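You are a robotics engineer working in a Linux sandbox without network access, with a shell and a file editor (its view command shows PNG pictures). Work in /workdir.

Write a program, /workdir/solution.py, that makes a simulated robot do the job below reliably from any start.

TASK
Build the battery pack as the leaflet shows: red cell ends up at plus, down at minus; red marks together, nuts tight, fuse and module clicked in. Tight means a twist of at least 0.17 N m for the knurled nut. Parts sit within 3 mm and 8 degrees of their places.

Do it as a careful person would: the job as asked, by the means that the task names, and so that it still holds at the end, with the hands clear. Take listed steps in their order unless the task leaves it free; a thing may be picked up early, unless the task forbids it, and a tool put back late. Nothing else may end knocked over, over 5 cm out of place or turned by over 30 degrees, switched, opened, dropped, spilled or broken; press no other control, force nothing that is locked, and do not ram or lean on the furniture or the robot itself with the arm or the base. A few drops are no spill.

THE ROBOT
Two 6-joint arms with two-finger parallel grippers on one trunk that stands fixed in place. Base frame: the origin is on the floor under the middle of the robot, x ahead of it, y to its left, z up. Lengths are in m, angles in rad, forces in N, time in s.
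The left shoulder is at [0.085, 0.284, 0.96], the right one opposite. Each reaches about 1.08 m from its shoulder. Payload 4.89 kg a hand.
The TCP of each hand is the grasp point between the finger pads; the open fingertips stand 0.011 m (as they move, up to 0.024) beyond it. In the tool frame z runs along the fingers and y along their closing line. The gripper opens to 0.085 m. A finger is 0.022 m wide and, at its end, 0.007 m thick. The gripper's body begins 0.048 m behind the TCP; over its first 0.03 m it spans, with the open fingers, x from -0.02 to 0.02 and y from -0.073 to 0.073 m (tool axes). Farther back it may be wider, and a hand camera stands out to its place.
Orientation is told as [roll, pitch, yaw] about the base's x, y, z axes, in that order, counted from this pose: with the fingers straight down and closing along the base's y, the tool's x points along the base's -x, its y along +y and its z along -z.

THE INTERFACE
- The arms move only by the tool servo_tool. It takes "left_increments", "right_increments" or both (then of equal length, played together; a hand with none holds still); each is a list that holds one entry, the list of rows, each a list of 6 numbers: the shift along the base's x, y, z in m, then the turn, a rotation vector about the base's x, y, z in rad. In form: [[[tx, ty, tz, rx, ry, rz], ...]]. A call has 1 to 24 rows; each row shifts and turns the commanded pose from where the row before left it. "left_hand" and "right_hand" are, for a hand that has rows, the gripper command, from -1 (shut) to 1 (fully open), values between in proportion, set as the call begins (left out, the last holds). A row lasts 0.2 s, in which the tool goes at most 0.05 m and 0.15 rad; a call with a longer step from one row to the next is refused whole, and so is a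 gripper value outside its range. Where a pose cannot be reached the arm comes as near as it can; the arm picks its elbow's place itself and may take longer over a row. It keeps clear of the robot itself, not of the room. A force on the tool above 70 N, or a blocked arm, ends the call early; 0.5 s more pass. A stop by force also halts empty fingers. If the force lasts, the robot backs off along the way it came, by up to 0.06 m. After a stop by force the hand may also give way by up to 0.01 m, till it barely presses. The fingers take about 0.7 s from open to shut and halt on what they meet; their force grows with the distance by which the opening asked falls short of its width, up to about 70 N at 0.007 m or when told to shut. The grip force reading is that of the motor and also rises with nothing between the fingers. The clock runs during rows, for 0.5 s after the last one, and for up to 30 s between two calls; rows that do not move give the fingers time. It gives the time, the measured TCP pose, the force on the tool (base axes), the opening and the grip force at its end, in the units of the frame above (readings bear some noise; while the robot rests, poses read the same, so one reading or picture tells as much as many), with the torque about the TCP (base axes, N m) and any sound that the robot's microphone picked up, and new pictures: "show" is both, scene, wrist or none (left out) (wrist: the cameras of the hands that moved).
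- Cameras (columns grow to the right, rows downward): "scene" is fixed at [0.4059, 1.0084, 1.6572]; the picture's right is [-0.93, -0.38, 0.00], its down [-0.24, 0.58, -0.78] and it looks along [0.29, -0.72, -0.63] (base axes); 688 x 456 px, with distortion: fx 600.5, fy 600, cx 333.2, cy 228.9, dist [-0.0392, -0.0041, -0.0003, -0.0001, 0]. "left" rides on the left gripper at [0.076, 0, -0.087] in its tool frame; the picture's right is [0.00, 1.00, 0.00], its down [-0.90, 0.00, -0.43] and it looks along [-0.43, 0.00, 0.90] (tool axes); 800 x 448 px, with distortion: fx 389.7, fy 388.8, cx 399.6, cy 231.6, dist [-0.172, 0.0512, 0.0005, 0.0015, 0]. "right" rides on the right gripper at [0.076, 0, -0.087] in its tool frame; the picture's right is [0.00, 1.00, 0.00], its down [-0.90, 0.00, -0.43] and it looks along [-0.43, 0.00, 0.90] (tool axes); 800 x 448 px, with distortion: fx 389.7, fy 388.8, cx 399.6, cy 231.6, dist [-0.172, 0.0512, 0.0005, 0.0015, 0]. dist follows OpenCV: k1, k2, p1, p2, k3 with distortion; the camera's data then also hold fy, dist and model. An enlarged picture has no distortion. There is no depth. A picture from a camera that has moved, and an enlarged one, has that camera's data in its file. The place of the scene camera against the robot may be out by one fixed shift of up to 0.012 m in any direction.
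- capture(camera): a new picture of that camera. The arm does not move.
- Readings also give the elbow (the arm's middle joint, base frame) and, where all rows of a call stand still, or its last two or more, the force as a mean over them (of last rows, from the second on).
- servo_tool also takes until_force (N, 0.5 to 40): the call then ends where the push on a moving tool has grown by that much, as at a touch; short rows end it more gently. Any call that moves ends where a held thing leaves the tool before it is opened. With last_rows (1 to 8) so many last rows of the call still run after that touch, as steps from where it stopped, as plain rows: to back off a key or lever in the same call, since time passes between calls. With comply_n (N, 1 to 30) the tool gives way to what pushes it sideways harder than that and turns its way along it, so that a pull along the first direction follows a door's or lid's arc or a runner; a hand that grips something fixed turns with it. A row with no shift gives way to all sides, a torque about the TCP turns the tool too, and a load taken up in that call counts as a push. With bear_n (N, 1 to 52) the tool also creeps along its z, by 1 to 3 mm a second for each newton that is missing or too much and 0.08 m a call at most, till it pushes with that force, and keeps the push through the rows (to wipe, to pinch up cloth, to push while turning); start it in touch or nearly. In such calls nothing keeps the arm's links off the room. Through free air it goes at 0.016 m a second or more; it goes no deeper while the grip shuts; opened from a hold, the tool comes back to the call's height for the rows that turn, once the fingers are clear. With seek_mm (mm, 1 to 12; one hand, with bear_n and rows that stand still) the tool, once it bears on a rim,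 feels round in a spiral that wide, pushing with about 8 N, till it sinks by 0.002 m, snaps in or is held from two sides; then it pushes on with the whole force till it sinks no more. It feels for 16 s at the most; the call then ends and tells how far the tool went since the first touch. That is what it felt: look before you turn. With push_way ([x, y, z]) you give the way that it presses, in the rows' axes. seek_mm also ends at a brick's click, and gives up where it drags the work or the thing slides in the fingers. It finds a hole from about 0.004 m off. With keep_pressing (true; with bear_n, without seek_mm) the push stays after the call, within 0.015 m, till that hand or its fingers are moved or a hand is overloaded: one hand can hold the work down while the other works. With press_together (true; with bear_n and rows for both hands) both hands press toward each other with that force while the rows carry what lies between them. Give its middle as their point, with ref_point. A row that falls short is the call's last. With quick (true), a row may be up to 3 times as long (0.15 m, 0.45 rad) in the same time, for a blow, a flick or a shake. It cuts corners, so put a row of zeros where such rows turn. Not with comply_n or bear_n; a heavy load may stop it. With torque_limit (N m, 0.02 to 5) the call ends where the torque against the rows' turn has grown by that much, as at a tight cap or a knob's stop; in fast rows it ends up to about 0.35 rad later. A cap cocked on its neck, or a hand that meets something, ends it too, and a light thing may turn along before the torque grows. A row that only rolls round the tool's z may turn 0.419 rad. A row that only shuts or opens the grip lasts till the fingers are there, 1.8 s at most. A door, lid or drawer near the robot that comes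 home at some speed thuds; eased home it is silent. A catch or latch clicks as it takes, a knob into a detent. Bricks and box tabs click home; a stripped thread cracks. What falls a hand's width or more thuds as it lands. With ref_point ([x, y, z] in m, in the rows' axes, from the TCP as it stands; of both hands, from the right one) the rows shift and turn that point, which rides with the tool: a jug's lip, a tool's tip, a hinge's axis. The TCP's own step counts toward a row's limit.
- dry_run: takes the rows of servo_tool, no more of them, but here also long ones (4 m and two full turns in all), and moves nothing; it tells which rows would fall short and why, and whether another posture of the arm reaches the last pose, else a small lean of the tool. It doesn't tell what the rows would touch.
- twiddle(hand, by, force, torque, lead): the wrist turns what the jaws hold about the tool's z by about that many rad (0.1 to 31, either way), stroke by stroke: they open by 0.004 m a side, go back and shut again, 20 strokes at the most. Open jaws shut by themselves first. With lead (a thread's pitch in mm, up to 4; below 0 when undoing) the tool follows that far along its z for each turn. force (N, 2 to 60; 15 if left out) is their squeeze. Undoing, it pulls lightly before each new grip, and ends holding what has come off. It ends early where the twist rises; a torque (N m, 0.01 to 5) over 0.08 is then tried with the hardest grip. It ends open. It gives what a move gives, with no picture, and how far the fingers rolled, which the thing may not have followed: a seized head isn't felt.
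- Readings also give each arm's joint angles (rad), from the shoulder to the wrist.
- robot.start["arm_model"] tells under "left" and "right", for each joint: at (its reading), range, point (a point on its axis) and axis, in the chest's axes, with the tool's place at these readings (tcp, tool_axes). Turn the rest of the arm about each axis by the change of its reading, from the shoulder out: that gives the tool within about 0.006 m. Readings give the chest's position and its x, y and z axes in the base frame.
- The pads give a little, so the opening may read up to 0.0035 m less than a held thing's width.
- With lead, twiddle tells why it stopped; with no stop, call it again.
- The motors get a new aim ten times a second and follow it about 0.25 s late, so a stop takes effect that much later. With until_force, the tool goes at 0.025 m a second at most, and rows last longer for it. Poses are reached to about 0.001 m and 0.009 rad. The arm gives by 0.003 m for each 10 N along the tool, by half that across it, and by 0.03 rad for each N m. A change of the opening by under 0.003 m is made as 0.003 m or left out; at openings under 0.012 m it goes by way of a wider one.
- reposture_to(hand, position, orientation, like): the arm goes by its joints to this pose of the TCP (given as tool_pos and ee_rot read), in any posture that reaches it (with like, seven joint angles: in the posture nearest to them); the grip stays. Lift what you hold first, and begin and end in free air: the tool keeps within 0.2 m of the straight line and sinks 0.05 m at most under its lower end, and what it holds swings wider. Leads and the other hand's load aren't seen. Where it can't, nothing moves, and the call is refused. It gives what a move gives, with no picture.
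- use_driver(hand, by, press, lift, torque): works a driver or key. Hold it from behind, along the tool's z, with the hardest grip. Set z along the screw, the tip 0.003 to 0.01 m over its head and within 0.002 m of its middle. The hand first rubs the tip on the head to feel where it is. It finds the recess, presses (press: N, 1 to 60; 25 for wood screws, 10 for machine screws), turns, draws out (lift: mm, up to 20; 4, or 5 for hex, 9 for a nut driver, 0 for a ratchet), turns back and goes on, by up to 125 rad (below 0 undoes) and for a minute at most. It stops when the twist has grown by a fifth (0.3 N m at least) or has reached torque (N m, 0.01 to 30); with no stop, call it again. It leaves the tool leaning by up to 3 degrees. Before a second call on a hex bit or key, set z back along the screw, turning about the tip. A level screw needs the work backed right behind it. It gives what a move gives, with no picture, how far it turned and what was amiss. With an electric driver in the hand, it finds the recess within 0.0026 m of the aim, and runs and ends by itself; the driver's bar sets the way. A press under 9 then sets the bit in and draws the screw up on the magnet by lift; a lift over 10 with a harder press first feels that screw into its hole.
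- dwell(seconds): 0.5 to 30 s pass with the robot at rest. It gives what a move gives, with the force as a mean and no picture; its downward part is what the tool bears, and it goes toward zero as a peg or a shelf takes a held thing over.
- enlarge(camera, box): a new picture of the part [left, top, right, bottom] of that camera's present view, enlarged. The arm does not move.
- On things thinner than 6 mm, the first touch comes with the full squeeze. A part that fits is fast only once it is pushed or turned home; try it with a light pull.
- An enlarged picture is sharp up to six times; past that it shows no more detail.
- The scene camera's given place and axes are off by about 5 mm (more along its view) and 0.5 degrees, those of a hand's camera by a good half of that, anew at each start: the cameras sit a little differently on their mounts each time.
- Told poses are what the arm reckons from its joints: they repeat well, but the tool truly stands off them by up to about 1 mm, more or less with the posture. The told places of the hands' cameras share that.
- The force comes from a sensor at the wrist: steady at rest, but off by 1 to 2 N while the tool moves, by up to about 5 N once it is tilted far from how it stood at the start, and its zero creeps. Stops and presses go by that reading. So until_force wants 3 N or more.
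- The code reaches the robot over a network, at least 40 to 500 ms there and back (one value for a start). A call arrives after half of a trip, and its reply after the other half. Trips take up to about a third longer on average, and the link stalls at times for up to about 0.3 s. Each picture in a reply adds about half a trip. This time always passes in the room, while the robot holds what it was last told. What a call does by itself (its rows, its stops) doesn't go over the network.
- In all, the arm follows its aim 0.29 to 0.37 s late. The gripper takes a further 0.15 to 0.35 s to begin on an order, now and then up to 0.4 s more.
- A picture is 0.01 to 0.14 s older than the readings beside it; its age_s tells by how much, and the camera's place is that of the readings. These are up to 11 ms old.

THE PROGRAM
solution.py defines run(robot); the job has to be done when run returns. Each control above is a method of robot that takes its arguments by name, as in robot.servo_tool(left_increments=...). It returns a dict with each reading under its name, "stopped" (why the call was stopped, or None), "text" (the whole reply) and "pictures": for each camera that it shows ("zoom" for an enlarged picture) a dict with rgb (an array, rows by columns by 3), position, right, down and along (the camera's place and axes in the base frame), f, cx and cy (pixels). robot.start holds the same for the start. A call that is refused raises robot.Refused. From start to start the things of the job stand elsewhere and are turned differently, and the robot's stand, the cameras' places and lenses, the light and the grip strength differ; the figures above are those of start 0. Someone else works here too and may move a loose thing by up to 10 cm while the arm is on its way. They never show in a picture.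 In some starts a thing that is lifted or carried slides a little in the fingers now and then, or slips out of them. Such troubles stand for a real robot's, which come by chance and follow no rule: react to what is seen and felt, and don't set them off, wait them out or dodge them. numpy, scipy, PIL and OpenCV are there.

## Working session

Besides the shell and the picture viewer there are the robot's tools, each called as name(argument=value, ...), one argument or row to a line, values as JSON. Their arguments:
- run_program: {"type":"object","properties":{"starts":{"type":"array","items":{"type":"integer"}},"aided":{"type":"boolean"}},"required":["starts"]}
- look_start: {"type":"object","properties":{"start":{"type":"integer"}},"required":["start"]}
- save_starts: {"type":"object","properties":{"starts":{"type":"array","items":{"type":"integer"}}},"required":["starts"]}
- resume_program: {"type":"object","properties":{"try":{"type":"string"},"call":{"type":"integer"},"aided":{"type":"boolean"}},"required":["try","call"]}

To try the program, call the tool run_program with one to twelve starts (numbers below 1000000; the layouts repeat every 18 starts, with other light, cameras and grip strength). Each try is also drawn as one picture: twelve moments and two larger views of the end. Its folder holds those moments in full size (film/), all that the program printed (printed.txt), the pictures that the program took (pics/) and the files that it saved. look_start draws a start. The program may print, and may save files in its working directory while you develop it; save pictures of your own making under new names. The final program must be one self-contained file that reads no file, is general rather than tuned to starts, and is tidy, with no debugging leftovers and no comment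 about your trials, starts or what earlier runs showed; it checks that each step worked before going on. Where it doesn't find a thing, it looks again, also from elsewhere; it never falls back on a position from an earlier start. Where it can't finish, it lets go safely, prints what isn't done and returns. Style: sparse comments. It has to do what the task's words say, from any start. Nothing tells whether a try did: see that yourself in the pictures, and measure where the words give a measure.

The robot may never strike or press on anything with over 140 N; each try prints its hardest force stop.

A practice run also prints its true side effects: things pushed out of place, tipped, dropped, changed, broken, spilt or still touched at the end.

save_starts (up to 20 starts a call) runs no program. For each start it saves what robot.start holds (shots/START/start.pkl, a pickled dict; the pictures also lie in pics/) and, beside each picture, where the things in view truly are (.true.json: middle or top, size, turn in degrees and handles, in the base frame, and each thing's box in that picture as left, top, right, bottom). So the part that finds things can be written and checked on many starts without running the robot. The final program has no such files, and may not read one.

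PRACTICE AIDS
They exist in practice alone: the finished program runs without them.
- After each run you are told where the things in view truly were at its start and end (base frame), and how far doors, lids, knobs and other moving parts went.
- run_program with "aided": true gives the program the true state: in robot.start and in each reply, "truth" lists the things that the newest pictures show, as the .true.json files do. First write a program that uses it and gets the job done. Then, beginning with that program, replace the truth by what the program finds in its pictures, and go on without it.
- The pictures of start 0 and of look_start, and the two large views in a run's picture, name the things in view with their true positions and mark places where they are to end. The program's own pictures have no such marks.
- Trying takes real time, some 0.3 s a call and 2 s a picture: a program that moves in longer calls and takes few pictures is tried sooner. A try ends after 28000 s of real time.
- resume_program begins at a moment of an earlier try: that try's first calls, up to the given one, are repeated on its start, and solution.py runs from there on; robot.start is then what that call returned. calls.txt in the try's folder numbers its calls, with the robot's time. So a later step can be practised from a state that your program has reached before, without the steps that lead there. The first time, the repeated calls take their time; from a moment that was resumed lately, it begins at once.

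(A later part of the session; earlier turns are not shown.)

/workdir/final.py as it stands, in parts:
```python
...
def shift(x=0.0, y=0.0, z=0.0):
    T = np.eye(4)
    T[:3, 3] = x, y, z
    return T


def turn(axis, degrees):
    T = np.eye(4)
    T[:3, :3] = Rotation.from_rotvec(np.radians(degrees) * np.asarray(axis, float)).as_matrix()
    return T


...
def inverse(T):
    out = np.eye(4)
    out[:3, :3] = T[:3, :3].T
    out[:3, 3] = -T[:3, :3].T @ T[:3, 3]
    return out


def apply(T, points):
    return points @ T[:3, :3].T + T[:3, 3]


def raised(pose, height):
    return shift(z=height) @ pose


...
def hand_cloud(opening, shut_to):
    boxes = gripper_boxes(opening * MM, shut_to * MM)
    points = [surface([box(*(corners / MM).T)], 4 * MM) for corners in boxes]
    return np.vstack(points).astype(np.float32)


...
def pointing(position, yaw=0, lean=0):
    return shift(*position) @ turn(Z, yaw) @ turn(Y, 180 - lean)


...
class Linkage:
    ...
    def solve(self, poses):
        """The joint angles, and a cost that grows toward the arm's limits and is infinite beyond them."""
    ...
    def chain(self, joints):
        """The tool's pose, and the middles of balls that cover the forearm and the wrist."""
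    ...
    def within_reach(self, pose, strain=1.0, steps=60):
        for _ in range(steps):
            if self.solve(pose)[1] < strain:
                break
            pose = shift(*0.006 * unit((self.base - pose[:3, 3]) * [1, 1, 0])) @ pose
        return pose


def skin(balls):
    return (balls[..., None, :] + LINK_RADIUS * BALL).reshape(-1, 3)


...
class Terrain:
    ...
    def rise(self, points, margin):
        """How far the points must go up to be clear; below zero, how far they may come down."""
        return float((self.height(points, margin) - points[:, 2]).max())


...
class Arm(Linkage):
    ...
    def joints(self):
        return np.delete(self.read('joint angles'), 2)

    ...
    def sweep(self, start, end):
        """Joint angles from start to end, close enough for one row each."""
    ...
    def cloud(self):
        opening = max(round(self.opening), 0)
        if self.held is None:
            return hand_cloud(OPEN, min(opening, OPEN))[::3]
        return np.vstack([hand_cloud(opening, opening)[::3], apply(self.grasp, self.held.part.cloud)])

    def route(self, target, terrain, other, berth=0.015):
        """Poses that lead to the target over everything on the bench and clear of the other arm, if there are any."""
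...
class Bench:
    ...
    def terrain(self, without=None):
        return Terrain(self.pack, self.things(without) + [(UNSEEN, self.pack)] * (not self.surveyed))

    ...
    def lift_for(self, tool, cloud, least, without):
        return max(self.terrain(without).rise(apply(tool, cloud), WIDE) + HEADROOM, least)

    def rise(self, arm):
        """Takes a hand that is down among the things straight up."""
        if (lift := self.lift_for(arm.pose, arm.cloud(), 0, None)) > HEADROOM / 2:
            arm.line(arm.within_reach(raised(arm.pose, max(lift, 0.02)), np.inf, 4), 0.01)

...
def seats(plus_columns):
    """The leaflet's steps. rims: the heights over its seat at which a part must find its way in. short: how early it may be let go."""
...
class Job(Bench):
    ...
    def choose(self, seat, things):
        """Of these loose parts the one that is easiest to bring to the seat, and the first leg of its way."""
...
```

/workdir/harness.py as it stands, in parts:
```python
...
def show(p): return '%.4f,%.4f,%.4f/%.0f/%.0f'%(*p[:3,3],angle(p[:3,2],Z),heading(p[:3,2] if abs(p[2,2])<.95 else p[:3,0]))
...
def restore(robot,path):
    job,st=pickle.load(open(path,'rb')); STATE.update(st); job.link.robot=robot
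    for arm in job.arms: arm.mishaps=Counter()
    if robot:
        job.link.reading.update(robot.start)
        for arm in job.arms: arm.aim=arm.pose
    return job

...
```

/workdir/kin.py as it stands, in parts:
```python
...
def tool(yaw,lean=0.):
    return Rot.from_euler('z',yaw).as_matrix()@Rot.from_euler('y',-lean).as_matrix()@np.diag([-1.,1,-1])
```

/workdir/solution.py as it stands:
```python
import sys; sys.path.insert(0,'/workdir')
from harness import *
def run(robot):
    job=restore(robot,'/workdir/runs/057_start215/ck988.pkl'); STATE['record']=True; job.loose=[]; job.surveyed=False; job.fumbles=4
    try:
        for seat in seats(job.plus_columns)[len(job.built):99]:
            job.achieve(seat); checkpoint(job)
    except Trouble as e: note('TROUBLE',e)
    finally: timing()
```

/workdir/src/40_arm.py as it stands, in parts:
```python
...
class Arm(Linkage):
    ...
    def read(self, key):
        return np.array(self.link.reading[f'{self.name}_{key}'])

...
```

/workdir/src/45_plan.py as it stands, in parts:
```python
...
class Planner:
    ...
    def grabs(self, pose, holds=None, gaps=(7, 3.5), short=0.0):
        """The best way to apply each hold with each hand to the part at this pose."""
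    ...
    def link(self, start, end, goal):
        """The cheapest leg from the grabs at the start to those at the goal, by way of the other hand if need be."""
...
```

```bash
cd /workdir && cat src/40_arm.py src/25_holds.py; cat t47.py
```

```text
# ---------------------------------------------------------------- the arms

class Trouble(Exception):
    pass


class Link:
    """The robot and its newest readings."""

    def __init__(self, robot):
        self.robot, self.reading = robot, dict(robot.start)

    def call(self, control, **arguments):
        try:
            reply = getattr(self.robot, control)(**arguments)
        except self.robot.Refused as refusal:
            raise Trouble(f'{control} was refused: {refusal}')
        self.reading.update(reply)
        return reply


class Arm(Linkage):
    def __init__(self, link, name):
        super().__init__(name)
        self.link = link
        self.correction = np.eye(4)
        self.lens = View(link.reading['pictures'][name])
        self.mount = inverse(self.pose) @ self.lens.told
        self.aim = self.pose
        self.held = self.hold = self.grasp = None
        self.mishaps = Counter()

    def read(self, key):
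        return np.array(self.link.reading[f'{self.name}_{key}'])

    @property
    def pose(self):
        pose = shift(*self.read('tool_pos') + self.bias)
        pose[:3, :3] = Rotation.from_euler('xyz', self.read('ee_rot')).as_matrix()
        return pose @ turn(Y, 180)

    @property
    def joints(self):
        return np.delete(self.read('joint angles'), 2)

    @property
    def opening(self):
        return float(self.read('gripper_width')) / MM

    def play(self, poses, opening=None, **options):
        """Steers the commanded pose through these poses. Gives the reason if that was stopped."""
        if opening is not None:
            options[f'{self.name}_hand'] = float(np.clip(opening / 42.5 - 1, -1, 1))
        for first in range(0, len(poses), 24):
            stretch = [self.aim, *poses[first:first + 24]]
            rows = [between(a, b).round(6).tolist() for a, b in zip(stretch, stretch[1:])]
            stopped = self.link.call('servo_tool', **{f'{self.name}_increments': [rows]}, **options)['stopped']
            # Readings scatter round the commanded pose, so they only nudge its estimate.
            miss = between(stretch[-1], self.pose)
            self.aim = self.pose if stopped or np.linalg.norm(miss[:3]) > 1.5 * MM else nudge(stretch[-1], 0.3 * miss)
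            if stopped:
                return stopped

    def follow(self, poses, opening=None):
        stopped = self.play([*poses, poses[-1]], opening)
        if stopped:
            raise Trouble(f'the {self.name} arm was stopped: {stopped}')
        if distance(self.pose, poses[-1]) > 0.01:
            note('short', show(poses[0]), show(poses[-1]), show(self.pose), len(poses), self.joints, self.solve(poses[-1]), self.link.reading['text'][:600])
            raise Trouble(f'the {self.name} arm fell short')

    def stretch(self, target, step):
        way = between(self.aim, target)
        count = int(max(np.linalg.norm(way[:3]) / step, np.linalg.norm(way[3:]) / (3 * step))) + 1
        return [nudge(self.aim, way * k / count) for k in range(1, count + 1)]

    def line(self, target, step=0.03, opening=None):
        self.follow(self.stretch(target, step), opening)

    def settle(self, target):
        """The arm ignores very small steps, so it takes up the last bit with a hop."""
        for _ in range(3):
            miss = between(self.pose, target)
            if np.linalg.norm(miss[:2]) < 0.3 * MM and np.linalg.norm(miss[3:]) < 0.006:
                break
            self.aim = self.pose
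            self.follow([*self.stretch(raised(target, 3 * MM), 0.02), target])

    def feel(self, target, force=4.0, step=0.005):
        """Goes straight toward the target. True if it touched something on the way."""
        return bool(self.play(self.stretch(target, step), until_force=force))

    def set_opening(self, width):
        self.play([self.aim], width)

    def bear(self, force, rows, **options):
        reply = self.link.call('servo_tool', **{f'{self.name}_increments': [[[0.0] * 6] * rows]}, bear_n=force, push_way=[0, 0, -1], **options)
        note('  bear', force, between(self.aim, self.pose) / MM, self.read('force'), reply.get('heard'), str(reply['stopped'])[30:90])
        self.aim = self.pose
        return reply.get('heard')

    def push(self, force, rows=2, **options):
        """Bears down with this force and eases off again. Gives the lowest pose and what was heard."""
        heard, loaded = self.bear(force, rows, **options), self.pose
        for _ in range(3):
            if self.read('force')[2] < 8:
                break
            self.bear(4, rows, comply_n=2)
        return min(loaded, self.pose, key=lambda pose: pose[2, 3]), heard

    def roll_left(self, pose, way):
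        """How many degrees the wrist can still roll from this pose, about the tool's z (way 1) or against it (way -1)."""
        return np.degrees(ROLL_END + way * self.side * self.solve(pose)[0][5])

    def roll(self, way, opening=None, step=23, pivot=np.eye(4), **options):
        """Sets the fingers, then rolls the wrist as far as it goes."""
        degrees = way * self.roll_left(self.aim, way)
        angles = np.linspace(0, degrees, int(abs(degrees) / step) + 2)
        return self.play([self.aim @ pivot @ turn(Z, a) @ inverse(pivot) for a in angles], opening, **options)

    def sweep(self, start, end):
        """Joint angles from start to end, close enough for one row each."""
        count = 1
        while True:
            joints = np.linspace(start, end, count + 1)
            poses = self.chain(joints)[0]
            steps = np.array([between(a, b) for a, b in zip(poses, poses[1:])])
            excess = max(np.linalg.norm(steps[:, :3], axis=1).max() / 0.046, np.linalg.norm(steps[:, 3:], axis=1).max() / 0.138)
            if excess <= 1:
                return joints[1:]
            count = max(count + 1, int(count * excess))

    def cloud(self):
        opening = max(round(self.opening), 0)
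        if self.held is None:
            return hand_cloud(OPEN, min(opening, OPEN))[::3]
        return np.vstack([hand_cloud(opening, opening)[::3], apply(self.grasp, self.held.part.cloud)])

    def route(self, target, terrain, other, berth=0.015):
        """Poses that lead to the target over everything on the bench and clear of the other arm, if there are any."""
        goal, strain = self.solve(target)
        if not np.isfinite(strain):
            raise Trouble(f'a pose is out of the {self.name} arm\'s reach')
        own = self.cloud()
        theirs = cKDTree(np.vstack([apply(other.pose, other.cloud()), skin(other.chain(other.joints)[1])]))

        def room(joints):
            pose, balls = self.chain(joints)
            points = np.vstack([apply(pose, own), skin(balls)])
            return np.array([-terrain.rise(points, WIDE), theirs.query(points[::4], distance_upper_bound=berth + 0.02)[0].min() - berth])

        needed = np.minimum(room(self.joints) - 0.002, np.clip(room(goal) - 0.002, 0, 0.008))
        for height, back in ((0, 0), (0.03, 0), (0.06, 0), (0.1, 0), (0.15, 0), (0.06, 0.12), (0.15, 0.2)):
            aside = shift(-back, self.side * back, height)
            stops = [self.solve(self.within_reach(aside @ pose))[0] for pose in (self.pose, target) if height]
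            stops = [self.joints, *stops, goal]
            path = np.vstack([self.sweep(a, b) for a, b in zip(stops, stops[1:])])
            halves = (path + np.vstack([stops[0], path[:-1]])) / 2
            if all((room(joints) >= needed).all() for joints in np.vstack([path, halves])):
                return self.chain(path)[0]

    def travel(self, poses):
        if poses is None:
            raise Trouble(f'there is no free way for the {self.name} arm')
        self.follow(poses, OPEN if self.held is None else None)

    def facing(self, point, yaw, lean, reach):
        """The tool's pose from which its camera looks at a point from this far."""
        tool = pointing(point, yaw, lean)
        camera = tool @ self.mount
        return shift(*point - camera[:3, 3] - reach * camera[:3, 2]) @ tool

    def view(self, picture):
        picture = dict(picture, position=np.array(picture['position']) + self.bias)
        return View(picture, self.correction, [(finger_pieces(self.opening * MM), self.pose)])

    def look(self):
        return self.view(self.link.call('capture', camera=self.name)['pictures'][self.name])

    def look_at(self, points):
        """An enlarged picture that takes in these points."""
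        pixels = np.clip(self.lens.project(points, self.pose @ self.mount @ self.correction), 0, self.lens.size)
        low, high = pixels.min(0), pixels.max(0)
        half = self.lens.size / 2 * np.clip(((high - low + 30) / self.lens.size).max(), 1 / 6, 1)
        middle = np.clip((low + high) / 2, half, self.lens.size - half)
        area = np.r_[middle - half, middle + half].astype(int).tolist()
        return self.view(self.link.call('enlarge', camera=self.name, box=area)['pictures']['zoom'])


@functools.cache
def hand_cloud(opening, shut_to):
    boxes = gripper_boxes(opening * MM, shut_to * MM)
    points = [surface([box(*(corners / MM).T)], 4 * MM) for corners in boxes]
    return np.vstack(points).astype(np.float32)


class Hold:
    """A way to hold a part: the tool's pose in its frame, leaning about the closing line."""

    def __init__(self, width, lean, x, z, cost=0.0, over=False, about=np.eye(4), passing=False):
        self.width, self.lean, self.passing = width, lean, passing
        self.cost = cost + (lean / 60) ** 2 * (not passing)
        self.pose = (about @ shift(x * MM, 0, z * MM) @ turn(Y, 180 - lean) @ turn(Z, 180 * over)
                     @ shift(z=-fingertip(width * MM)))


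def leaning_holds(width, leans, low, half=np.inf, cost=0.0, about=np.eye(4)):
    """Holds whose pads reach down to low along the part's axis, and less than half past that axis."""
    holds = []
    for lean in leans:
        sin, cos = np.sin(np.radians(lean)), np.cos(np.radians(lean))
        x = 6 * sin if lean < 40 else min(6 * sin, half - 1.3 - 11 * cos)
        holds += [Hold(width, lean, x, low + 11 * abs(sin), cost, over, about) for over in (False, True)]
    return holds


def side_holds(width, x, heights, cost=1.0, passing=False):
    return [Hold(width, 90, x, z, cost + abs(z) / 50, over, passing=passing) for z in heights for over in (False, True)]


def blade_holds(width, half, middle):
    holds = side_holds(width, half - 1.3, [middle - 3])
    for lean, over in itertools.product((30, 45, 60), (False, True)):
        sin, cos = np.sin(np.radians(lean)), np.cos(np.radians(lean))
        holds.append(Hold(width, lean, half - 1.1 - 11 * cos, middle + (lean - 45) / 5 - 11 * sin, 0, over))
    return holds


def edge_holds(corners, cost, passing=False):
    """A lying guard's edges are bevelled: only the corner of a leaning pad gets low enough to bite."""
    holds = []
    for corner, lean, over in itertools.product(corners, (30, 45), (False, True)):
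        sin, cos = np.sin(np.radians(lean)), np.cos(np.radians(lean))
        holds.append(Hold(70, lean, corner + 11 * cos, 11 * sin - 1.8, cost, over, turn(Y, 90) @ ACROSS, passing))
    return holds


def spare_holds(width, depths, middle, offsets, about=np.eye(4), leans=(90, 65, 115, 45, 135)):
    """Shallow, slanting or off-centre holds on a lying part: good enough to get it out of a tight spot."""
    holds = []
    for lean, (rank, x), offset, over in itertools.product(leans, enumerate(depths), offsets, (False, True)):
        cos = np.cos(np.radians(lean))
        cost = 6 + 3 * rank + abs(offset) / 3 + 2 * abs(cos) - (lean / 60) ** 2
        holds += [Hold(width, lean, x - 11 * abs(cos), middle + offset - 12 * cos, cost, over, about)] if not rank or lean == 90 else []
    return holds


def endways(middle):
    return shift(z=middle * MM) @ turn(X, 90)


def mirrored(hold):
    other = copy.copy(hold)
    other.pose = FLIPPED @ hold.pose
    return other


def either_end(holds):
    return holds + [mirrored(hold) for hold in holds]


ACROSS, FLIPPED = turn(Z, 90), turn(X, 180)
LEANS = 0, 15, 30, 45, 60
HOLDS = {
    CELL: either_end(leaning_holds(21, LEANS, 15, 10.5)) + side_holds(21, 6, [0], passing=True) + side_holds(21, 6, [-23, 23]),
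    SLEEVE: leaning_holds(15, LEANS[:2], -2, 7.5) + leaning_holds(15, LEANS[2:], -7, 7.5) + side_holds(15, 5, [0]),
    NUT: either_end(leaning_holds(23, [0], -3.5) + leaning_holds(23, LEANS[1:], -4.8, 11.5)) + side_holds(23, 6, [0]),
    SPACER: leaning_holds(74, LEANS[:3], -3, about=ACROSS) + leaning_holds(12, LEANS[:4], 8, cost=1, about=ACROSS),
    GUARD: (leaning_holds(3, LEANS[:4], 22, about=ACROSS) + leaning_holds(3, [45], 22, cost=0.6, about=ACROSS @ shift(x=-15 * MM))
            + edge_holds([-34], 1, True)),
    PLATE: leaning_holds(28.4, (0, 15, -15, 30, -30, 45, -45), 7, about=ACROSS),
    FUSE: blade_holds(29, 5, 13),
    MODULE: blade_holds(34, 6, 27),
}
SPARE_HOLDS = {
    CELL: spare_holds(21, (7, 3), 0, (0, -15, 15, -30, 30)) + spare_holds(70, (7, 3), 0, [0], endways(0), [90]),
    SLEEVE: (spare_holds(15, (6, 3), 0, (0, 7, 14)) + spare_holds(26, (6, 2), 0, (0, -7, 7), endways(0), [90])
             + [Hold(15, 0, x, z, 6 + abs(x) / 3) for x in (0, -6, 6) for z in (-2, 4)]),
    NUT: (spare_holds(23, (8, 3), 0, (0, -6, 6, -10, 10)) + spare_holds(12, (6, -3), 0, (0, -8, 8), endways(0), [90])
          + either_end([Hold(23, 0, x, z, 6 + abs(x) / 3 + z) for x in (0, -6, 6) for z in (-3.5, 0)])),
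    SPACER: [],
    GUARD: edge_holds((-44, -22, -10, 2, 14, 26, 38), 7),
    PLATE: [],
    FUSE: spare_holds(29, (3.7, 0.2), 10.5, (0, -6, 6, -12, 12)) + spare_holds(33, [3.7], 0, (0, -6, 6, -12, 12), endways(4.5)),
    MODULE: spare_holds(34, (4.7, 0.5), 20, (0, -7, 7, -14, 14)) + spare_holds(44, [4.7], 0, (0, -7, 7, -14, 14), endways(10)),
}
from lab import *
run=sys.argv[1]; ims=[]
for n in sys.argv[2:]:
    im=np.array(Image.open(pic_of(run,int(n))).convert('RGB')); ims.append(im)
sheet(ims,2,width=800)
```

```bash
cd /workdir && sed -n 341,400p runs/057_start214/notes.txt | cut -c1-220; grep -E "^\[(66[4-9]|67[0-9]) " runs/057_start214/trace.txt | cut -c1-220; ls runs/057_start214/*.pkl; cat lab.py | head -60; cat src/38_reach.py
```

```text
[663 1364s] plan module 0.7519,-0.2609,0.7566/90/-90 1.44 ((right 30 48 0.00) (right 30 40 4.90)) False
[666 1372s] confirm module 0.93 [-0.6  0.4 -0.  -3.4 -0.4 -3.2]
[669 1378s] closed 33.90 44.4 [1.3 1.6 0. ]
[670 1380s] TROUBLE putting in the module there is no free way for the right arm
[676 1391s] board [ 0.   0.2  0.   0.   0.  -1.3]
[676 1391s] pack 0.98 [ 0.1  0.2 -0.1  0.   0.  -0.2]
[676 1391s] seated 0.00 [-0.  -0.   1.2  0.1 -1.   0. ]
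[678 1394s] board [-0.1  0.3  0.   0.   0.  -2.3]
[678 1394s] pack 0.98 [-0.1  0.4  0.  -0.  -0.1 -1.1]
[678 1394s] seated 0.00 [ 0.  -0.   7.   0.3  0.1 -0.2]
[680 1401s] board [ 0.2 -0.3  0.   0.   0.  -3.7]
[680 1401s] pack 0.99 [ 0.2 -0.3 -0.1 -0.   0.  -2. ]
[680 1401s] seated 0.00 [ 0.   0.  14.8  0.   0.   0. ]
[682 1404s] board [-0.3  0.1  0.   0.   0.  -1. ]
[682 1404s] pack 0.98 [-0.2  0.2 -0.1  0.   0.  -0.2]
[682 1404s] seated 0.00 [-0.   0.   3.8  0.1 -0.9 -0.1]
[705 1437s] survey ((module 0.7526,-0.2606,0.7551/90/-93))
[705 1437s] plan module 0.7526,-0.2606,0.7567/90/-93 1.44 ((right 30 48 0.00) (right 30 40 4.90)) False
[707 1443s] confirm module 0.91 [-0.9  0.1 -0.  -3.6 -2.  32.7]
[710 1449s] closed 33.90 44.2 [ 1.8  2.1 -0.2]
[714 1457s]   regard 0.77 [ 1.2  0.   0.1 -0.5 -0.8  0.3]
[714 1457s] pack 0.96 [-0.3 -0.2 -0.1  0.  -0.  -0.3]
[719 1464s]   regard 0.76 [-1.1  0.4  0.4  0.9  0.5 -0.5]
[719 1464s] pack 0.94 [ 0.2  0.1 -0.  -0.  -0.   0.1]
[721 1469s] side view 0.8809,0.1864,0.9695/155/-90 -3.55
[722 1472s] pack 0.96 [ 0.4  0.8 -0.  -0.1 -0.1 -0.4]
[722 1472s]   aside 0.80 [  0.2  -0.    1.    0.1 -21.7  -0. ]
[724 1475s] aligned [ 0.3  0.   0.2  2.9  1.4 -0.5]
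[725 1477s] sunk 7.50 [-0.2 -0.2 10.1 -1.1 -6.4  1.4] [-0.2 -0.3  2.9] [-0.2 -2.5  0.3]
[726 1478s]   bear 10 [ 0.2  0.3 -1.4  0.  -2.  -0. ] [-1.6 -0.6  6.9] None 
[727 1481s] SOUND {'heard': 'snap'}
[727 1481s]   bear 50 [ -0.9   0.4 -11.9   8.  -89.   -2.3] [-2.6 -1.2 48.3] snap 
[728 1484s]   bear 4 [ 2.2 -0.1  1.2 -0.1 61.   2. ] [2.2 1.  4.8] None 
[728 1484s] plugged [ -0.9   0.5  -3.2   6.8 -97.4  -0.9] snap
[731 1488s] pack 0.94 [-0.4  0.1 -0.1  0.   0.  -0.4]
[731 1488s] seated 0.83 [ 0.   0.1  0.9 -2.4 -0.8 -0.1]
[731 1488s] CHECKPOINT module
[733 1495s] REAL {'servo_tool': [590, 1524, 1495], 'capture': [133, 91, 0], 'enlarge': [10, 6, 0]} cpu 168
[664 1370s] right follow<travel<go<reach_for<pick<bring<attempt<persist<achiev {'right_hand': 1.0} p=[ 740.9 -285.4  916.6] F=[ 0.9  1.6 -1. ] w=85.2 None
[665 1372s] right follow<travel<go<reach_for<pick<bring<attempt<persist<achiev {'right_hand': 1.0} p=[ 751.  -298.1  827.6] F=[ 1.4  1.9 -0.1] w=85.2 None
[667 1373s] right follow<line<reach_for<pick<bring<attempt<persist<achieve<run {'right_hand': 0.12941176470588234} p=[ 750.2 -296.7  827.6] F=[ 1.3  1.3 -0.1] w=48.3 None
[668 1376s] right feel<reach_for<pick<bring<attempt<persist<achieve<run {'until_force': 4.0} p=[ 750.2 -296.7  772.7] F=[ 1.6  2.  -0.4] w=48.3 None
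[669 1378s] right set_opening<close_on<pick<bring<attempt<persist<achieve<run {'right_hand': -0.388235294117647} p=[ 750.1 -296.6  772.8] F=[1.3 1.6 0. ] w=33.9 None
[670 1380s] right follow<line<pick<bring<attempt<persist<achieve<run {} p=[ 750.1 -296.6  792.1] F=[ 1.6  1.4 -1.7] w=33.9 None
[671 1381s] right follow<travel<put_aside<let_go<attempt<persist<achieve<run {} p=[ 750.  -296.8  802.7] F=[ 1.8  1.8 -1.3] w=33.9 None
[672 1384s] right feel<put_aside<let_go<attempt<persist<achieve<run {'until_force': 4.0} p=[ 750.9 -296.8  772.8] F=[1.4 2.  0.4] w=33.9 stopped in row 9 (right hand): the force on the tool changed by as much as was aske
[673 1385s] right set_opening<release<put_aside<let_go<attempt<persist<achieve {'right_hand': 0.12941176470588234} p=[ 750.9 -296.8  772.8] F=[ 1.1  1.8 -0.2] w=47.7 None
[674 1387s] right follow<line<release<put_aside<let_go<attempt<persist<achieve {} p=[ 750.8 -296.7  812.5] F=[ 1.5  1.9 -1. ] w=47.7 None
[675 1391s] left follow<travel<go<close_ups<inspect<attempt<persist<achieve<r {'left_hand': 1.0} p=[840.   50.  960.3] F=[ 0.   0.7 -1.1] w=84.9 None
[677 1394s] left follow<travel<go<close_ups<inspect<attempt<persist<achieve<r {'left_hand': 1.0} p=[860.3  85.7 961. ] F=[-0.8  0.8 -0.5] w=84.9 None
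[679 1401s] left follow<travel<go<close_ups<inspect<attempt<persist<achieve<r {'left_hand': 1.0} p=[881.8  81.  964. ] F=[-1.8  1.5  0.1] w=84.9 None
runs/057_start214/ck123.pkl
runs/057_start214/ck140.pkl
runs/057_start214/ck160.pkl
runs/057_start214/ck194.pkl
runs/057_start214/ck231.pkl
runs/057_start214/ck248.pkl
runs/057_start214/ck268.pkl
runs/057_start214/ck290.pkl
runs/057_start214/ck30.pkl
runs/057_start214/ck309.pkl
runs/057_start214/ck329.pkl
runs/057_start214/ck359.pkl
runs/057_start214/ck389.pkl
runs/057_start214/ck410.pkl
runs/057_start214/ck486.pkl
runs/057_start214/ck587.pkl
runs/057_start214/ck624.pkl
runs/057_start214/ck731.pkl
runs/057_start214/ck85.pkl
import pickle, glob, json, sys, time
from harness import *
from PIL import Image
from scipy.optimize import least_squares
np.set_printoptions(precision=4,suppress=True,linewidth=200)
def draw(view, items, scale=1):
    im=cv2.resize(view.rgb,None,fx=scale,fy=scale,interpolation=cv2.INTER_CUBIC)
    for pieces,pose in items:
        pts,n,i=outline(pieces,pose,view)
        if len(pts):
            for u,v in (view.project(apply(pose,pts))+.5)*scale-.5:
                cv2.circle(im,(int(u*16),int(v*16)),16,(0,255,255),-1,cv2.LINE_AA,4)
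    return im
def sheet(ims,cols,path='/workdir/pics/a.png',width=None,rot=True):
    h,w=ims[0].shape[:2]
    if width: h=int(h*width/w); w=width
    ims=[cv2.resize(i[::-1,::-1] if rot else i,(w,h),interpolation=cv2.INTER_AREA) for i in ims]
    while len(ims)%cols: ims.append(ims[0]*0)
    Image.fromarray(np.vstack([np.hstack(ims[i:i+cols]) for i in range(0,len(ims),cols)])).save(path)
def bundle(build, dims, pose, hv, corr, free_cam=True, free_pose=(0,1,2,3,4,5), reaches=(5,4,3,2,1.5,1,.7,.5,.5)):
    """dims dict refined along with pose and camera corrections"""
    names=list(dims); hands=sorted({h for h,v in hv}) if free_cam else []
    for reach in reaches:
        pieces=build(**dims)
        for h,v in hv: v.pose=v.told@corr[h]
        found=[match(pieces,pose,v,reach*MM) for h,v in hv]
        # derivative of contour points wrt dims through nearest vertices
        dP=[]
        for n in names:
            p2=build(**{**dims,n:dims[n]+1e-2}); row=[]
            for f in found:
                D=np.zeros_like(f[0])
                for i in np.unique(f[4]):
                    m=f[4]==i; V=pieces[i].points; dV=(p2[i].points-V)/1e-2
                    A=np.c_[V,np.ones(len(V))]; coef=np.linalg.lstsq(A,dV,rcond=1e-9)[0]
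                    D[m]=np.c_[f[0][m],np.ones(m.sum())]@coef
                row.append(D)
            dP.append(row)
        fp=list(free_pose)
        def unpack(x):
            s=np.zeros(6); s[fp]=x[:len(fp)]*1e-3
            c={h:corr[h]@nudge(np.eye(4),x[len(fp)+6*i:len(fp)+6*i+6]*1e-3) for i,h in enumerate(hands)}
            return nudge(pose,s),{**corr,**c},x[len(fp)+6*len(hands):]
        def res(x):
            P,c,dd=unpack(x); o=[]
            for k,((h,v),f) in enumerate(zip(hv,found)):
                pts=f[0]+sum(d*dP[j][k] for j,d in enumerate(dd)) if len(dd) else f[0]
                o.append(misses(P,v,(pts,f[1],f[2]),v.told@c[h])*f[3]/MM)
            return np.concatenate(o+[x*0.02])
        r=least_squares(res,np.zeros(len(fp)+6*len(hands)+len(names)),loss='cauchy',f_scale=max(reach*.2,.12),max_nfev=15)
        pose,corr,dd=unpack(r.x); dims={n:dims[n]+d for n,d in zip(names,dd)}
    for h,v in hv: v.pose=v.told@corr[h]
    print('median miss mm',np.median(np.abs(r.fun)).round(3),'pos',pose[:3,3],'rot',np.degrees(Rotation.from_matrix(pose[:3,:3]).as_rotvec()).round(2),{n:round(float(d),2) for n,d in dims.items()})
    return dims,pose,corr
def shape(build,dims,items,reaches=(1.5,1,.7,.5,.4,.4),prior=.3):
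    """items: [(views,pose)] each with a free pose; dims shared"""
    names=list(dims); poses=[p for v,p in items]
    for reach in reaches:
        pieces=build(**dims); found=[[match(pieces,p,v,reach*MM) for v in vs] for (vs,_),p in zip(items,poses)]
        def deriv(n,f):


# ---------------------------------------------------------------- reach and clearance

UPPER_ARM, FOREARM, WRIST_SIDE, WRIST_DROP, HAND_LENGTH = 0.425, 0.392, 0.134, 0.1, 0.242
JOINT_RANGE = np.array([[-2.967, -1.658, 0.035, -1.152, -2.967, -3.054], [2.967, 1.955, 2.862, 4.765, 2.967, 3.054]])
LINK_RADIUS, ROLL_END, NEAR_FOREARM = 0.058, 2.8, 0.85
BALL = np.array([unit(np.array(way, float)) for way in itertools.product((-1, 0, 1), repeat=3) if any(way)])


def pointing(position, yaw=0, lean=0):
    return shift(*position) @ turn(Z, yaw) @ turn(Y, 180 - lean)


def dot(a, b):
    return (a * b).sum(-1)


class Linkage:
    """The kinematics of one arm, elbow up. Takes stacks of poses and of joint angles."""

    def __init__(self, name):
        self.name = name
        self.side = 1 if name == 'left' else -1
        self.bias = np.zeros(3)

    @property
    def base(self):
        return np.array([0.06, 0.42 * self.side, 0.96]) + self.bias

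    @staticmethod
    def plane(swing):
        cos, sin = np.cos(swing), np.sin(swing)
        return np.stack([cos, sin, 0 * cos], -1), np.stack([-sin, cos, 0 * cos], -1)

    def solve(self, poses):
        """The joint angles, and a cost that grows toward the arm's limits and is infinite beyond them."""
        way = poses[..., :3, 2]
        wrist = poses[..., :3, 3] - HAND_LENGTH * way - self.base
        swing = np.arctan2(wrist[..., 1], wrist[..., 0])
        swing = swing + self.side * np.arcsin(WRIST_SIDE / np.maximum(np.hypot(wrist[..., 0], wrist[..., 1]), WRIST_SIDE))
        ahead, aside = self.plane(swing)
        bend = np.arcsin(np.clip(self.side * dot(way, aside), -1, 1))
        pitch = np.arctan2(-dot(way, ahead), -way[..., 2])
        link = np.cos(pitch)[..., None] * ahead - np.sin(pitch)[..., None] * Z
        end = wrist - WRIST_DROP * link
        span = np.linalg.norm(np.stack([dot(end, ahead), end[..., 2]]), axis=0)
        elbow = np.arccos(np.clip((span ** 2 - UPPER_ARM ** 2 - FOREARM ** 2) / (2 * UPPER_ARM * FOREARM), -1, 1))
        shoulder = np.arctan2(dot(end, ahead), end[..., 2]) - np.arctan2(FOREARM * np.sin(elbow), UPPER_ARM + FOREARM * np.cos(elbow))
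        roll = np.arctan2(self.side * dot(np.cross(link, poses[..., :3, 0]), way), -dot(link, poses[..., :3, 0]))
        joints = np.stack([-self.side * swing, shoulder, elbow, shoulder + elbow - pitch, bend + np.pi / 2, roll], -1)
        slack = UPPER_ARM + FOREARM - span
        room = np.minimum(joints - JOINT_RANGE[0], JOINT_RANGE[1] - joints)[..., [0, 1, 3, 4, 5]].min(-1)
        good = (slack > 0.003) & (room > 0.06) & (np.abs(bend) < 1.3)
        cost = 0.008 / np.maximum(slack, 1e-3) + 0.04 / np.maximum(room, 1e-3) + 0.02 * roll ** 2 + 40 * np.maximum(bend - NEAR_FOREARM, 0)
        return joints, np.where(good, cost, np.inf)

    def chain(self, joints):
        """The tool's pose, and the middles of balls that cover the forearm and the wrist."""
        swing, shoulder, elbow, wrist, bend, roll = np.moveaxis(joints[..., None], -2, 0)
        ahead, aside = self.plane(-self.side * swing[..., 0])
        pitch = shoulder + elbow - wrist
        start = self.base + UPPER_ARM * (np.sin(shoulder) * ahead + np.cos(shoulder) * Z)
        end = start + FOREARM * (np.sin(shoulder + elbow) * ahead + np.cos(shoulder + elbow) * Z)
        link = np.cos(pitch) * ahead - np.sin(pitch) * Z
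        way = -np.sin(bend) * (np.sin(pitch) * ahead + np.cos(pitch) * Z) - self.side * np.cos(bend) * aside
        corner = end - self.side * WRIST_SIDE * aside
        hub = corner + WRIST_DROP * link
        x = -np.cos(roll) * link + self.side * np.sin(roll) * np.cross(way, link)
        poses = np.tile(np.eye(4), (*joints.shape[:-1], 1, 1))
        poses[..., :3, :] = np.stack([x, np.cross(way, x), way, hub + HAND_LENGTH * way], -1)
        balls = [end + share * (start - end) for share in (0, 0.25, 0.5)] + [(end + corner) / 2, corner, hub, hub + 0.05 * way]
        return poses, np.stack(balls, -2)

    def within_reach(self, pose, strain=1.0, steps=60):
        for _ in range(steps):
            if self.solve(pose)[1] < strain:
                break
            pose = shift(*0.006 * unit((self.base - pose[:3, 3]) * [1, 1, 0])) @ pose
        return pose


def skin(balls):
    return (balls[..., None, :] + LINK_RADIUS * BALL).reshape(-1, 3)


ROOM = [box((BENCH[0][0], 400), (-800, 800), (-60, TABLE)), box(*BOARD, (TABLE, MAT)), box((BENCH[0][1], 400), (-800, 800), (TABLE, 300)),
        box((BENCH[0][0], 400), (640, 800), (TABLE, 300)), box((BENCH[0][0], 400), (-800, -700), (TABLE, 300))]
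UNSEEN = [box(*BENCH, (TABLE, 60))]
TIGHT, ROOMY, WIDE = 1, 3, 14


class Terrain:
    """The heights of everything on the bench, on a millimetre grid, widened by a margin."""

    def __init__(self, pack, things):
        self.corner = pack[:2, 3] - (0.35, 0.75)
        heights = np.full((700, 1500), pack[2, 3] - 0.1, np.float32)
        solids = [apply(pose, piece.points) for pieces, pose in [(ROOM, pack), *things] for piece in pieces if piece.planes is not None]
        for points in sorted(solids, key=lambda points: points[:, 2].max()):
            spots = np.rint((points[:, :2] - self.corner)[:, ::-1] / MM * 16).astype(np.int32)
            cv2.fillConvexPoly(heights, cv2.convexHull(spots), float(points[:, 2].max()), shift=4)
        self.maps = {margin: cv2.dilate(heights, cv2.getStructuringElement(cv2.MORPH_ELLIPSE, (2 * margin + 1,) * 2))
                     for margin in (TIGHT, ROOMY, WIDE)}

    def height(self, points, margin):
        spots = np.clip(((points[..., :2] - self.corner) / MM + 0.5).astype(int), 0, (699, 1499))
        return self.maps[margin][spots[..., 0], spots[..., 1]]

    def rise(self, points, margin):
        """How far the points must go up to be clear; below zero, how far they may come down."""
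        return float((self.height(points, margin) - points[:, 2]).max())
```

```bash
cd /workdir && cat > t75.py <<'E'
from lab import *
job=restore(None,'runs/057_start214/ck624.pkl')
seat=seats(job.plus_columns)[17]; th=job.loose[0]
L,R=job.arms
def place(arm,tool,w):
    r=job.link.reading; r[arm.name+'_tool_pos']=tool[:3,3]-arm.bias
    r[arm.name+'_ee_rot']=Rotation.from_matrix((tool@turn(Y,180))[:3,:3]).as_euler('xyz')
    r[arm.name+'_joint angles']=np.insert(arm.solve(tool)[0],2,0); r[arm.name+'_gripper_width']=w*MM; arm.aim=arm.pose
print(show(L.pose),show(R.pose))
for yaw in(-93,-91,-90,-89,-87):
    th.pose=shift(.7513,-.2605,.7566)@turn(Z,yaw)@turn(Y,90)
    R.held=None
    leg,thing,pl=job.choose(seat,[th]); g=leg.grabs[0]
    th.pose=th.pose@g.twin; tool=raised(th.pose@g.hold.pose,0.02); place(R,tool,34); R.held,R.hold,R.grasp=th,g.hold,inverse(g.hold.pose)
    place(L,pointing((.48,.46,1.03)),85)
    g2=leg.grabs[-1]; home=job.pack@seat.pose@g2.twin@inverse(R.grasp)
    lift=job.lift_for(home,np.vstack([R.cloud(),hand_cloud(OPEN,34)]),HOVER,th); target=raised(home,lift)
    T=job.terrain(); p=R.route(target,T,L)
    print(yaw,show(tool),show(target),R.joints.round(2),R.solve(target),None if p is None else len(p))
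    own=R.cloud()
    def room(j):
        pose,balls=R.chain(j); return -T.rise(apply(pose,own),WIDE),-T.rise(skin(balls),WIDE)
    print(room(R.joints),room(R.solve(target)[0]))
    for height, back in ((0, 0), (0.03, 0), (0.06, 0), (0.1, 0), (0.15, 0), (0.06, 0.12), (0.15, 0.2)):
        aside=shift(-back,R.side*back,height); stops=[R.joints]+[R.solve(R.within_reach(aside@q))[0] for q in(R.pose,target) if height]+[R.solve(target)[0]]
        path=np.vstack([R.sweep(a,b) for a,b in zip(stops,stops[1:])]); rr=np.array([room(j) for j in path]); print('  ',height,back,len(path),rr.min(0),rr.argmin(0))
E
python3 t75.py
```

```text
0.8614,0.0911,0.9060/148/-1 0.4795,-0.4598,1.0297/180/180
-93 0.7493,-0.2989,0.7927/120/87 0.8649,0.0504,0.9379/150/0 [-0.32  0.83  1.57  1.97  0.58  1.06] (array([0.4426, 0.972 , 0.8521, 2.3053, 1.786 , 0.3882]), array(0.1534)) 22
(0.020101705169677797, 0.09024152277509667) (0.024400009016292246, 0.27471894948703635)
   0 0 18 [-0.0197  0.098 ] [13  0]
   0.03 0 20 [0.0104 0.1202] [14  0]
   0.06 0 22 [0.0244 0.1202] [21  0]
   0.1 0 24 [0.0244 0.1234] [23  0]
   0.15 0 26 [0.0244 0.1272] [25  0]
   0.06 0.12 28 [ 0.0244 -0.16  ] [27  2]
   0.15 0.2 34 [ 0.0244 -0.1434] [33  2]
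-91 0.7506,-0.2989,0.7927/120/89 0.8649,0.0504,0.9379/150/0 [-0.32  0.84  1.53  1.9   0.6   1.01] (array([0.4426, 0.972 , 0.8521, 2.3053, 1.786 , 0.3882]), array(0.1534)) 26
(0.020101705169677908, 0.09024152277509678) (0.024400009016292246, 0.27471894948703635)
   0 0 18 [-0.0195 -0.1126] [13  0]
   0.03 0 20 [ 0.0111 -0.0824] [14  1]
   0.06 0 22 [ 0.0244 -0.0522] [21  2]
   0.1 0 24 [ 0.0244 -0.0119] [23  3]
   0.15 0 26 [0.0244 0.0387] [25  4]
   0.06 0.12 28 [ 0.0244 -0.1676] [27  2]
   0.15 0.2 34 [ 0.0244 -0.1433] [33  2]
-90 0.7513,-0.2989,0.7927/120/90 0.8649,0.0504,0.9379/150/0 [-0.32  0.85  1.51  1.86  0.61  0.99] (array([0.4426, 0.972 , 0.8521, 2.3053, 1.786 , 0.3882]), array(0.1534)) None
(0.020101705169677686, 0.09024152277509656) (0.024400009016292246, 0.27471894948703635)
   0 0 18 [-0.0187 -0.1108] [14  0]
   0.03 0 20 [ 0.0118 -0.1142] [15  1]
   0.06 0 22 [ 0.0244 -0.084 ] [21  2]
   0.1 0 24 [ 0.0244 -0.0437] [23  3]
   0.15 0 26 [0.0244 0.0069] [25  4]
   0.06 0.12 28 [ 0.0244 -0.1676] [27  2]
   0.15 0.2 34 [ 0.0244 -0.1433] [33  2]
-89 0.7520,-0.2989,0.7927/120/91 0.8649,0.0504,0.9379/150/0 [-0.32  0.86  1.49  1.83  0.61  0.96] (array([0.4426, 0.972 , 0.8521, 2.3053, 1.786 , 0.3882]), array(0.1534)) None
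(0.020101705169677908, 0.09024152277509678) (0.024400009016292246, 0.27471894948703635)
   0 0 17 [-0.0213 -0.1423] [13  0]
   0.03 0 19 [ 0.0091 -0.1121] [14  1]
   0.06 0 21 [ 0.0244 -0.0854] [20  0]
   0.1 0 23 [ 0.0244 -0.0822] [22  0]
   0.15 0 25 [ 0.0244 -0.0784] [24  0]
   0.06 0.12 28 [ 0.0244 -0.1676] [27  2]
   0.15 0.2 34 [ 0.0244 -0.1432] [33  2]
-87 0.7532,-0.2960,0.7958/135/93 0.8618,0.0504,0.9350/135/0 [-0.26  0.79  1.51  2.01  0.83 -1.99] (array([ 0.4719,  0.9516,  1.0592,  2.7389,  1.8972, -2.7963]), array(0.3832)) 20
(0.020101705169677797, 0.1330269875229274) (0.024400009016292357, 0.2400749076719232)
   0 0 18 [-0.0123  0.1382] [13  0]
   0.03 0 20 [0.018 0.163] [14  0]
   0.06 0 22 [0.0244 0.1629] [21  0]
   0.1 0 24 [0.0244 0.1661] [23  0]
   0.15 0 26 [0.0244 0.1698] [25  0]
   0.06 0.12 28 [ 0.0244 -0.0516] [27  4]
   0.15 0.2 34 [ 0.0244 -0.0676] [33  3]
```

```bash
cd /workdir && sed -i 's/(0.06, 0.12), (0.15, 0.2)):/(0.06, 0.12), (0.15, 0.2), (0.08, -0.05), (0.22, 0)):/' src/40_arm.py && sed -i 's/(0.06, 0.12), (0.15, 0.2)):/(0.06, 0.12), (0.15, 0.2), (0.08, -0.05), (0.22, 0)):/' t75.py && python3 t75.py | grep -E "^-|0.08 -0.05|0.22 0"
```

```text
-93 0.7493,-0.2989,0.7927/120/87 0.8649,0.0504,0.9379/150/0 [-0.32  0.83  1.57  1.97  0.58  1.06] (array([0.4426, 0.972 , 0.8521, 2.3053, 1.786 , 0.3882]), array(0.1534)) 22
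   0.08 -0.05 23 [ 0.0241 -0.0784] [13  1]
   0.22 0 28 [0.0244 0.1329] [27  0]
-91 0.7506,-0.2989,0.7927/120/89 0.8649,0.0504,0.9379/150/0 [-0.32  0.84  1.53  1.9   0.6   1.01] (array([0.4426, 0.972 , 0.8521, 2.3053, 1.786 , 0.3882]), array(0.1534)) 26
   0.08 -0.05 23 [ 0.0223 -0.1305] [13  0]
   0.22 0 28 [0.0244 0.1097] [27  5]
-90 0.7513,-0.2989,0.7927/120/90 0.8649,0.0504,0.9379/150/0 [-0.32  0.85  1.51  1.86  0.61  0.99] (array([0.4426, 0.972 , 0.8521, 2.3053, 1.786 , 0.3882]), array(0.1534)) None
   0.08 -0.05 23 [ 0.0218 -0.1285] [13  0]
   0.22 0 28 [ 0.0244 -0.0744] [27  0]
-89 0.7520,-0.2989,0.7927/120/91 0.8649,0.0504,0.9379/150/0 [-0.32  0.86  1.49  1.83  0.61  0.96] (array([0.4426, 0.972 , 0.8521, 2.3053, 1.786 , 0.3882]), array(0.1534)) None
   0.08 -0.05 23 [ 0.0204 -0.1267] [13  0]
   0.22 0 27 [ 0.0244 -0.0727] [26  0]
-87 0.7532,-0.2960,0.7958/135/93 0.8618,0.0504,0.9350/135/0 [-0.26  0.79  1.51  2.01  0.83 -1.99] (array([ 0.4719,  0.9516,  1.0592,  2.7389,  1.8972, -2.7963]), array(0.3832)) 20
   0.08 -0.05 24 [0.0244 0.1584] [23  0]
   0.22 0 28 [0.0244 0.1754] [27  0]
```

```bash
cd /workdir && python3 - <<'E'
p='src/40_arm.py'; s=open(p).read()
old=s[s.index("        for height, back in ((0, 0)"):s.index("            stops = [self.solve(self.within_reach")]
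new="""        for back, out, height in DETOURS:
            aside = shift(-back, self.side * out, height)
"""
s=s.replace(old,new)
s=s.replace("""class Trouble(Exception):""","""DETOURS = [(0, 0, height) for height in (0, 0.03, 0.06, 0.1, 0.15)] + [(0.12, 0.12, 0.06), (0.2, 0.2, 0.15), (0, -0.05, 0.08)]


class Trouble(Exception):""")
open(p,'w').write(s)
E
head -12 src/40_arm.py; python3 t75.py | grep -E "^-"
```

```text
# ---------------------------------------------------------------- the arms

DETOURS = [(0, 0, height) for height in (0, 0.03, 0.06, 0.1, 0.15)] + [(0.12, 0.12, 0.06), (0.2, 0.2, 0.15), (0, -0.05, 0.08)]


class Trouble(Exception):
    pass


class Link:
-93 0.7493,-0.2989,0.7927/120/87 0.8649,0.0504,0.9379/150/0 [-0.32  0.83  1.57  1.97  0.58  1.06] (array([0.4426, 0.972 , 0.8521, 2.3053, 1.786 , 0.3882]), array(0.1534)) 22
-91 0.7506,-0.2989,0.7927/120/89 0.8649,0.0504,0.9379/150/0 [-0.32  0.84  1.53  1.9   0.6   1.01] (array([0.4426, 0.972 , 0.8521, 2.3053, 1.786 , 0.3882]), array(0.1534)) 26
-90 0.7513,-0.2989,0.7927/120/90 0.8649,0.0504,0.9379/150/0 [-0.32  0.85  1.51  1.86  0.61  0.99] (array([0.4426, 0.972 , 0.8521, 2.3053, 1.786 , 0.3882]), array(0.1534)) 23
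-89 0.7520,-0.2989,0.7927/120/91 0.8649,0.0504,0.9379/150/0 [-0.32  0.86  1.49  1.83  0.61  0.96] (array([0.4426, 0.972 , 0.8521, 2.3053, 1.786 , 0.3882]), array(0.1534)) None
-87 0.7532,-0.2960,0.7958/135/93 0.8618,0.0504,0.9350/135/0 [-0.26  0.79  1.51  2.01  0.83 -1.99] (array([ 0.4719,  0.9516,  1.0592,  2.7389,  1.8972, -2.7963]), array(0.3832)) 20
```

```bash
cd /workdir && sed -i 's/(0, -0.05, 0.08)\]/(0, -0.1, 0.08)]/' src/40_arm.py && python3 t75.py | grep -E "^-" | awk '{print $1,$NF}'; python3 build.py go; wc -l solution.py; cp -r src src_bak_060; cat build.py
```

```text
-93 22
-91 26
-90 None
-89 None
-87 20
undefined: set()
never used: set()
2269 lines; longest 155
2269 solution.py
"""src/*.py -> final.py (notes stripped); with argument 'go' also -> solution.py"""
import ast, glob, sys, shutil, builtins
text=''.join(open(f).read() for f in sorted(glob.glob('/workdir/src/[0-9]*.py')))
drop=set()
for n in ast.walk(ast.parse(text)):
    if isinstance(n,ast.Expr) and isinstance(n.value,ast.Call) and getattr(n.value.func,'id','')=='note':
        drop|=set(range(n.lineno,n.end_lineno+1))
text=''.join(l for i,l in enumerate(text.splitlines(True),1) if i not in drop)
tree=ast.parse(text)
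open('/workdir/final.py','w').write(text)
loads={n.id for n in ast.walk(tree) if isinstance(n,ast.Name) and isinstance(n.ctx,ast.Load)}|{n.attr for n in ast.walk(tree) if isinstance(n,ast.Attribute) and isinstance(n.ctx,ast.Load)}
stores={n.id for n in ast.walk(tree) if isinstance(n,ast.Name) and isinstance(n.ctx,ast.Store)}|{n.name for n in ast.walk(tree) if isinstance(n,(ast.FunctionDef,ast.ClassDef,ast.ExceptHandler)) and n.name}|{a.arg for n in ast.walk(tree) if isinstance(n,ast.arguments) for a in n.args+n.kwonlyargs+[x for x in (n.vararg,n.kwarg) if x]}|{(a.asname or a.name) for n in ast.walk(tree) if isinstance(n,(ast.Import,ast.ImportFrom)) for a in n.names}
names={n.id for n in ast.walk(tree) if isinstance(n,ast.Name) and isinstance(n.ctx,ast.Load)}
print('undefined:',names-stores-set(dir(builtins)))
print('never used:',stores-loads-{'_','run','__init__','again'})
for f in ast.walk(tree):
    if isinstance(f,ast.FunctionDef):
        l={n.id for n in ast.walk(f) if isinstance(n,ast.Name) and isinstance(n.ctx,ast.Load)}
        s={n.id for n in ast.walk(f) if isinstance(n,ast.Name) and isinstance(n.ctx,ast.Store)}|{a.arg for a in f.args.args}
        if s-l-{'_','self'}: print('unused in',f.name,s-l-{'_','self'})
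print(len(text.splitlines()),'lines; longest',max(map(len,text.splitlines())))
if sys.argv[1:]==['go']: shutil.copy('/workdir/final.py','/workdir/solution.py')
```

```bash
cd /workdir && sed -i 's/(0, -0.1, 0.08)\]/(0, -0.05, 0.08)]/' src/40_arm.py && python3 build.py go && rm -rf src_bak_060 && cp -r src src_bak_060; for s in 217 219 221 222 227 228 229 232 233 234 236 238; do echo -n "$s:$((s%18)) "; done
```

```text
undefined: set()
never used: set()
2269 lines; longest 155
217:1 219:3 221:5 222:6 227:11 228:12 229:13 232:16 233:17 234:0 236:2 238:4 
```

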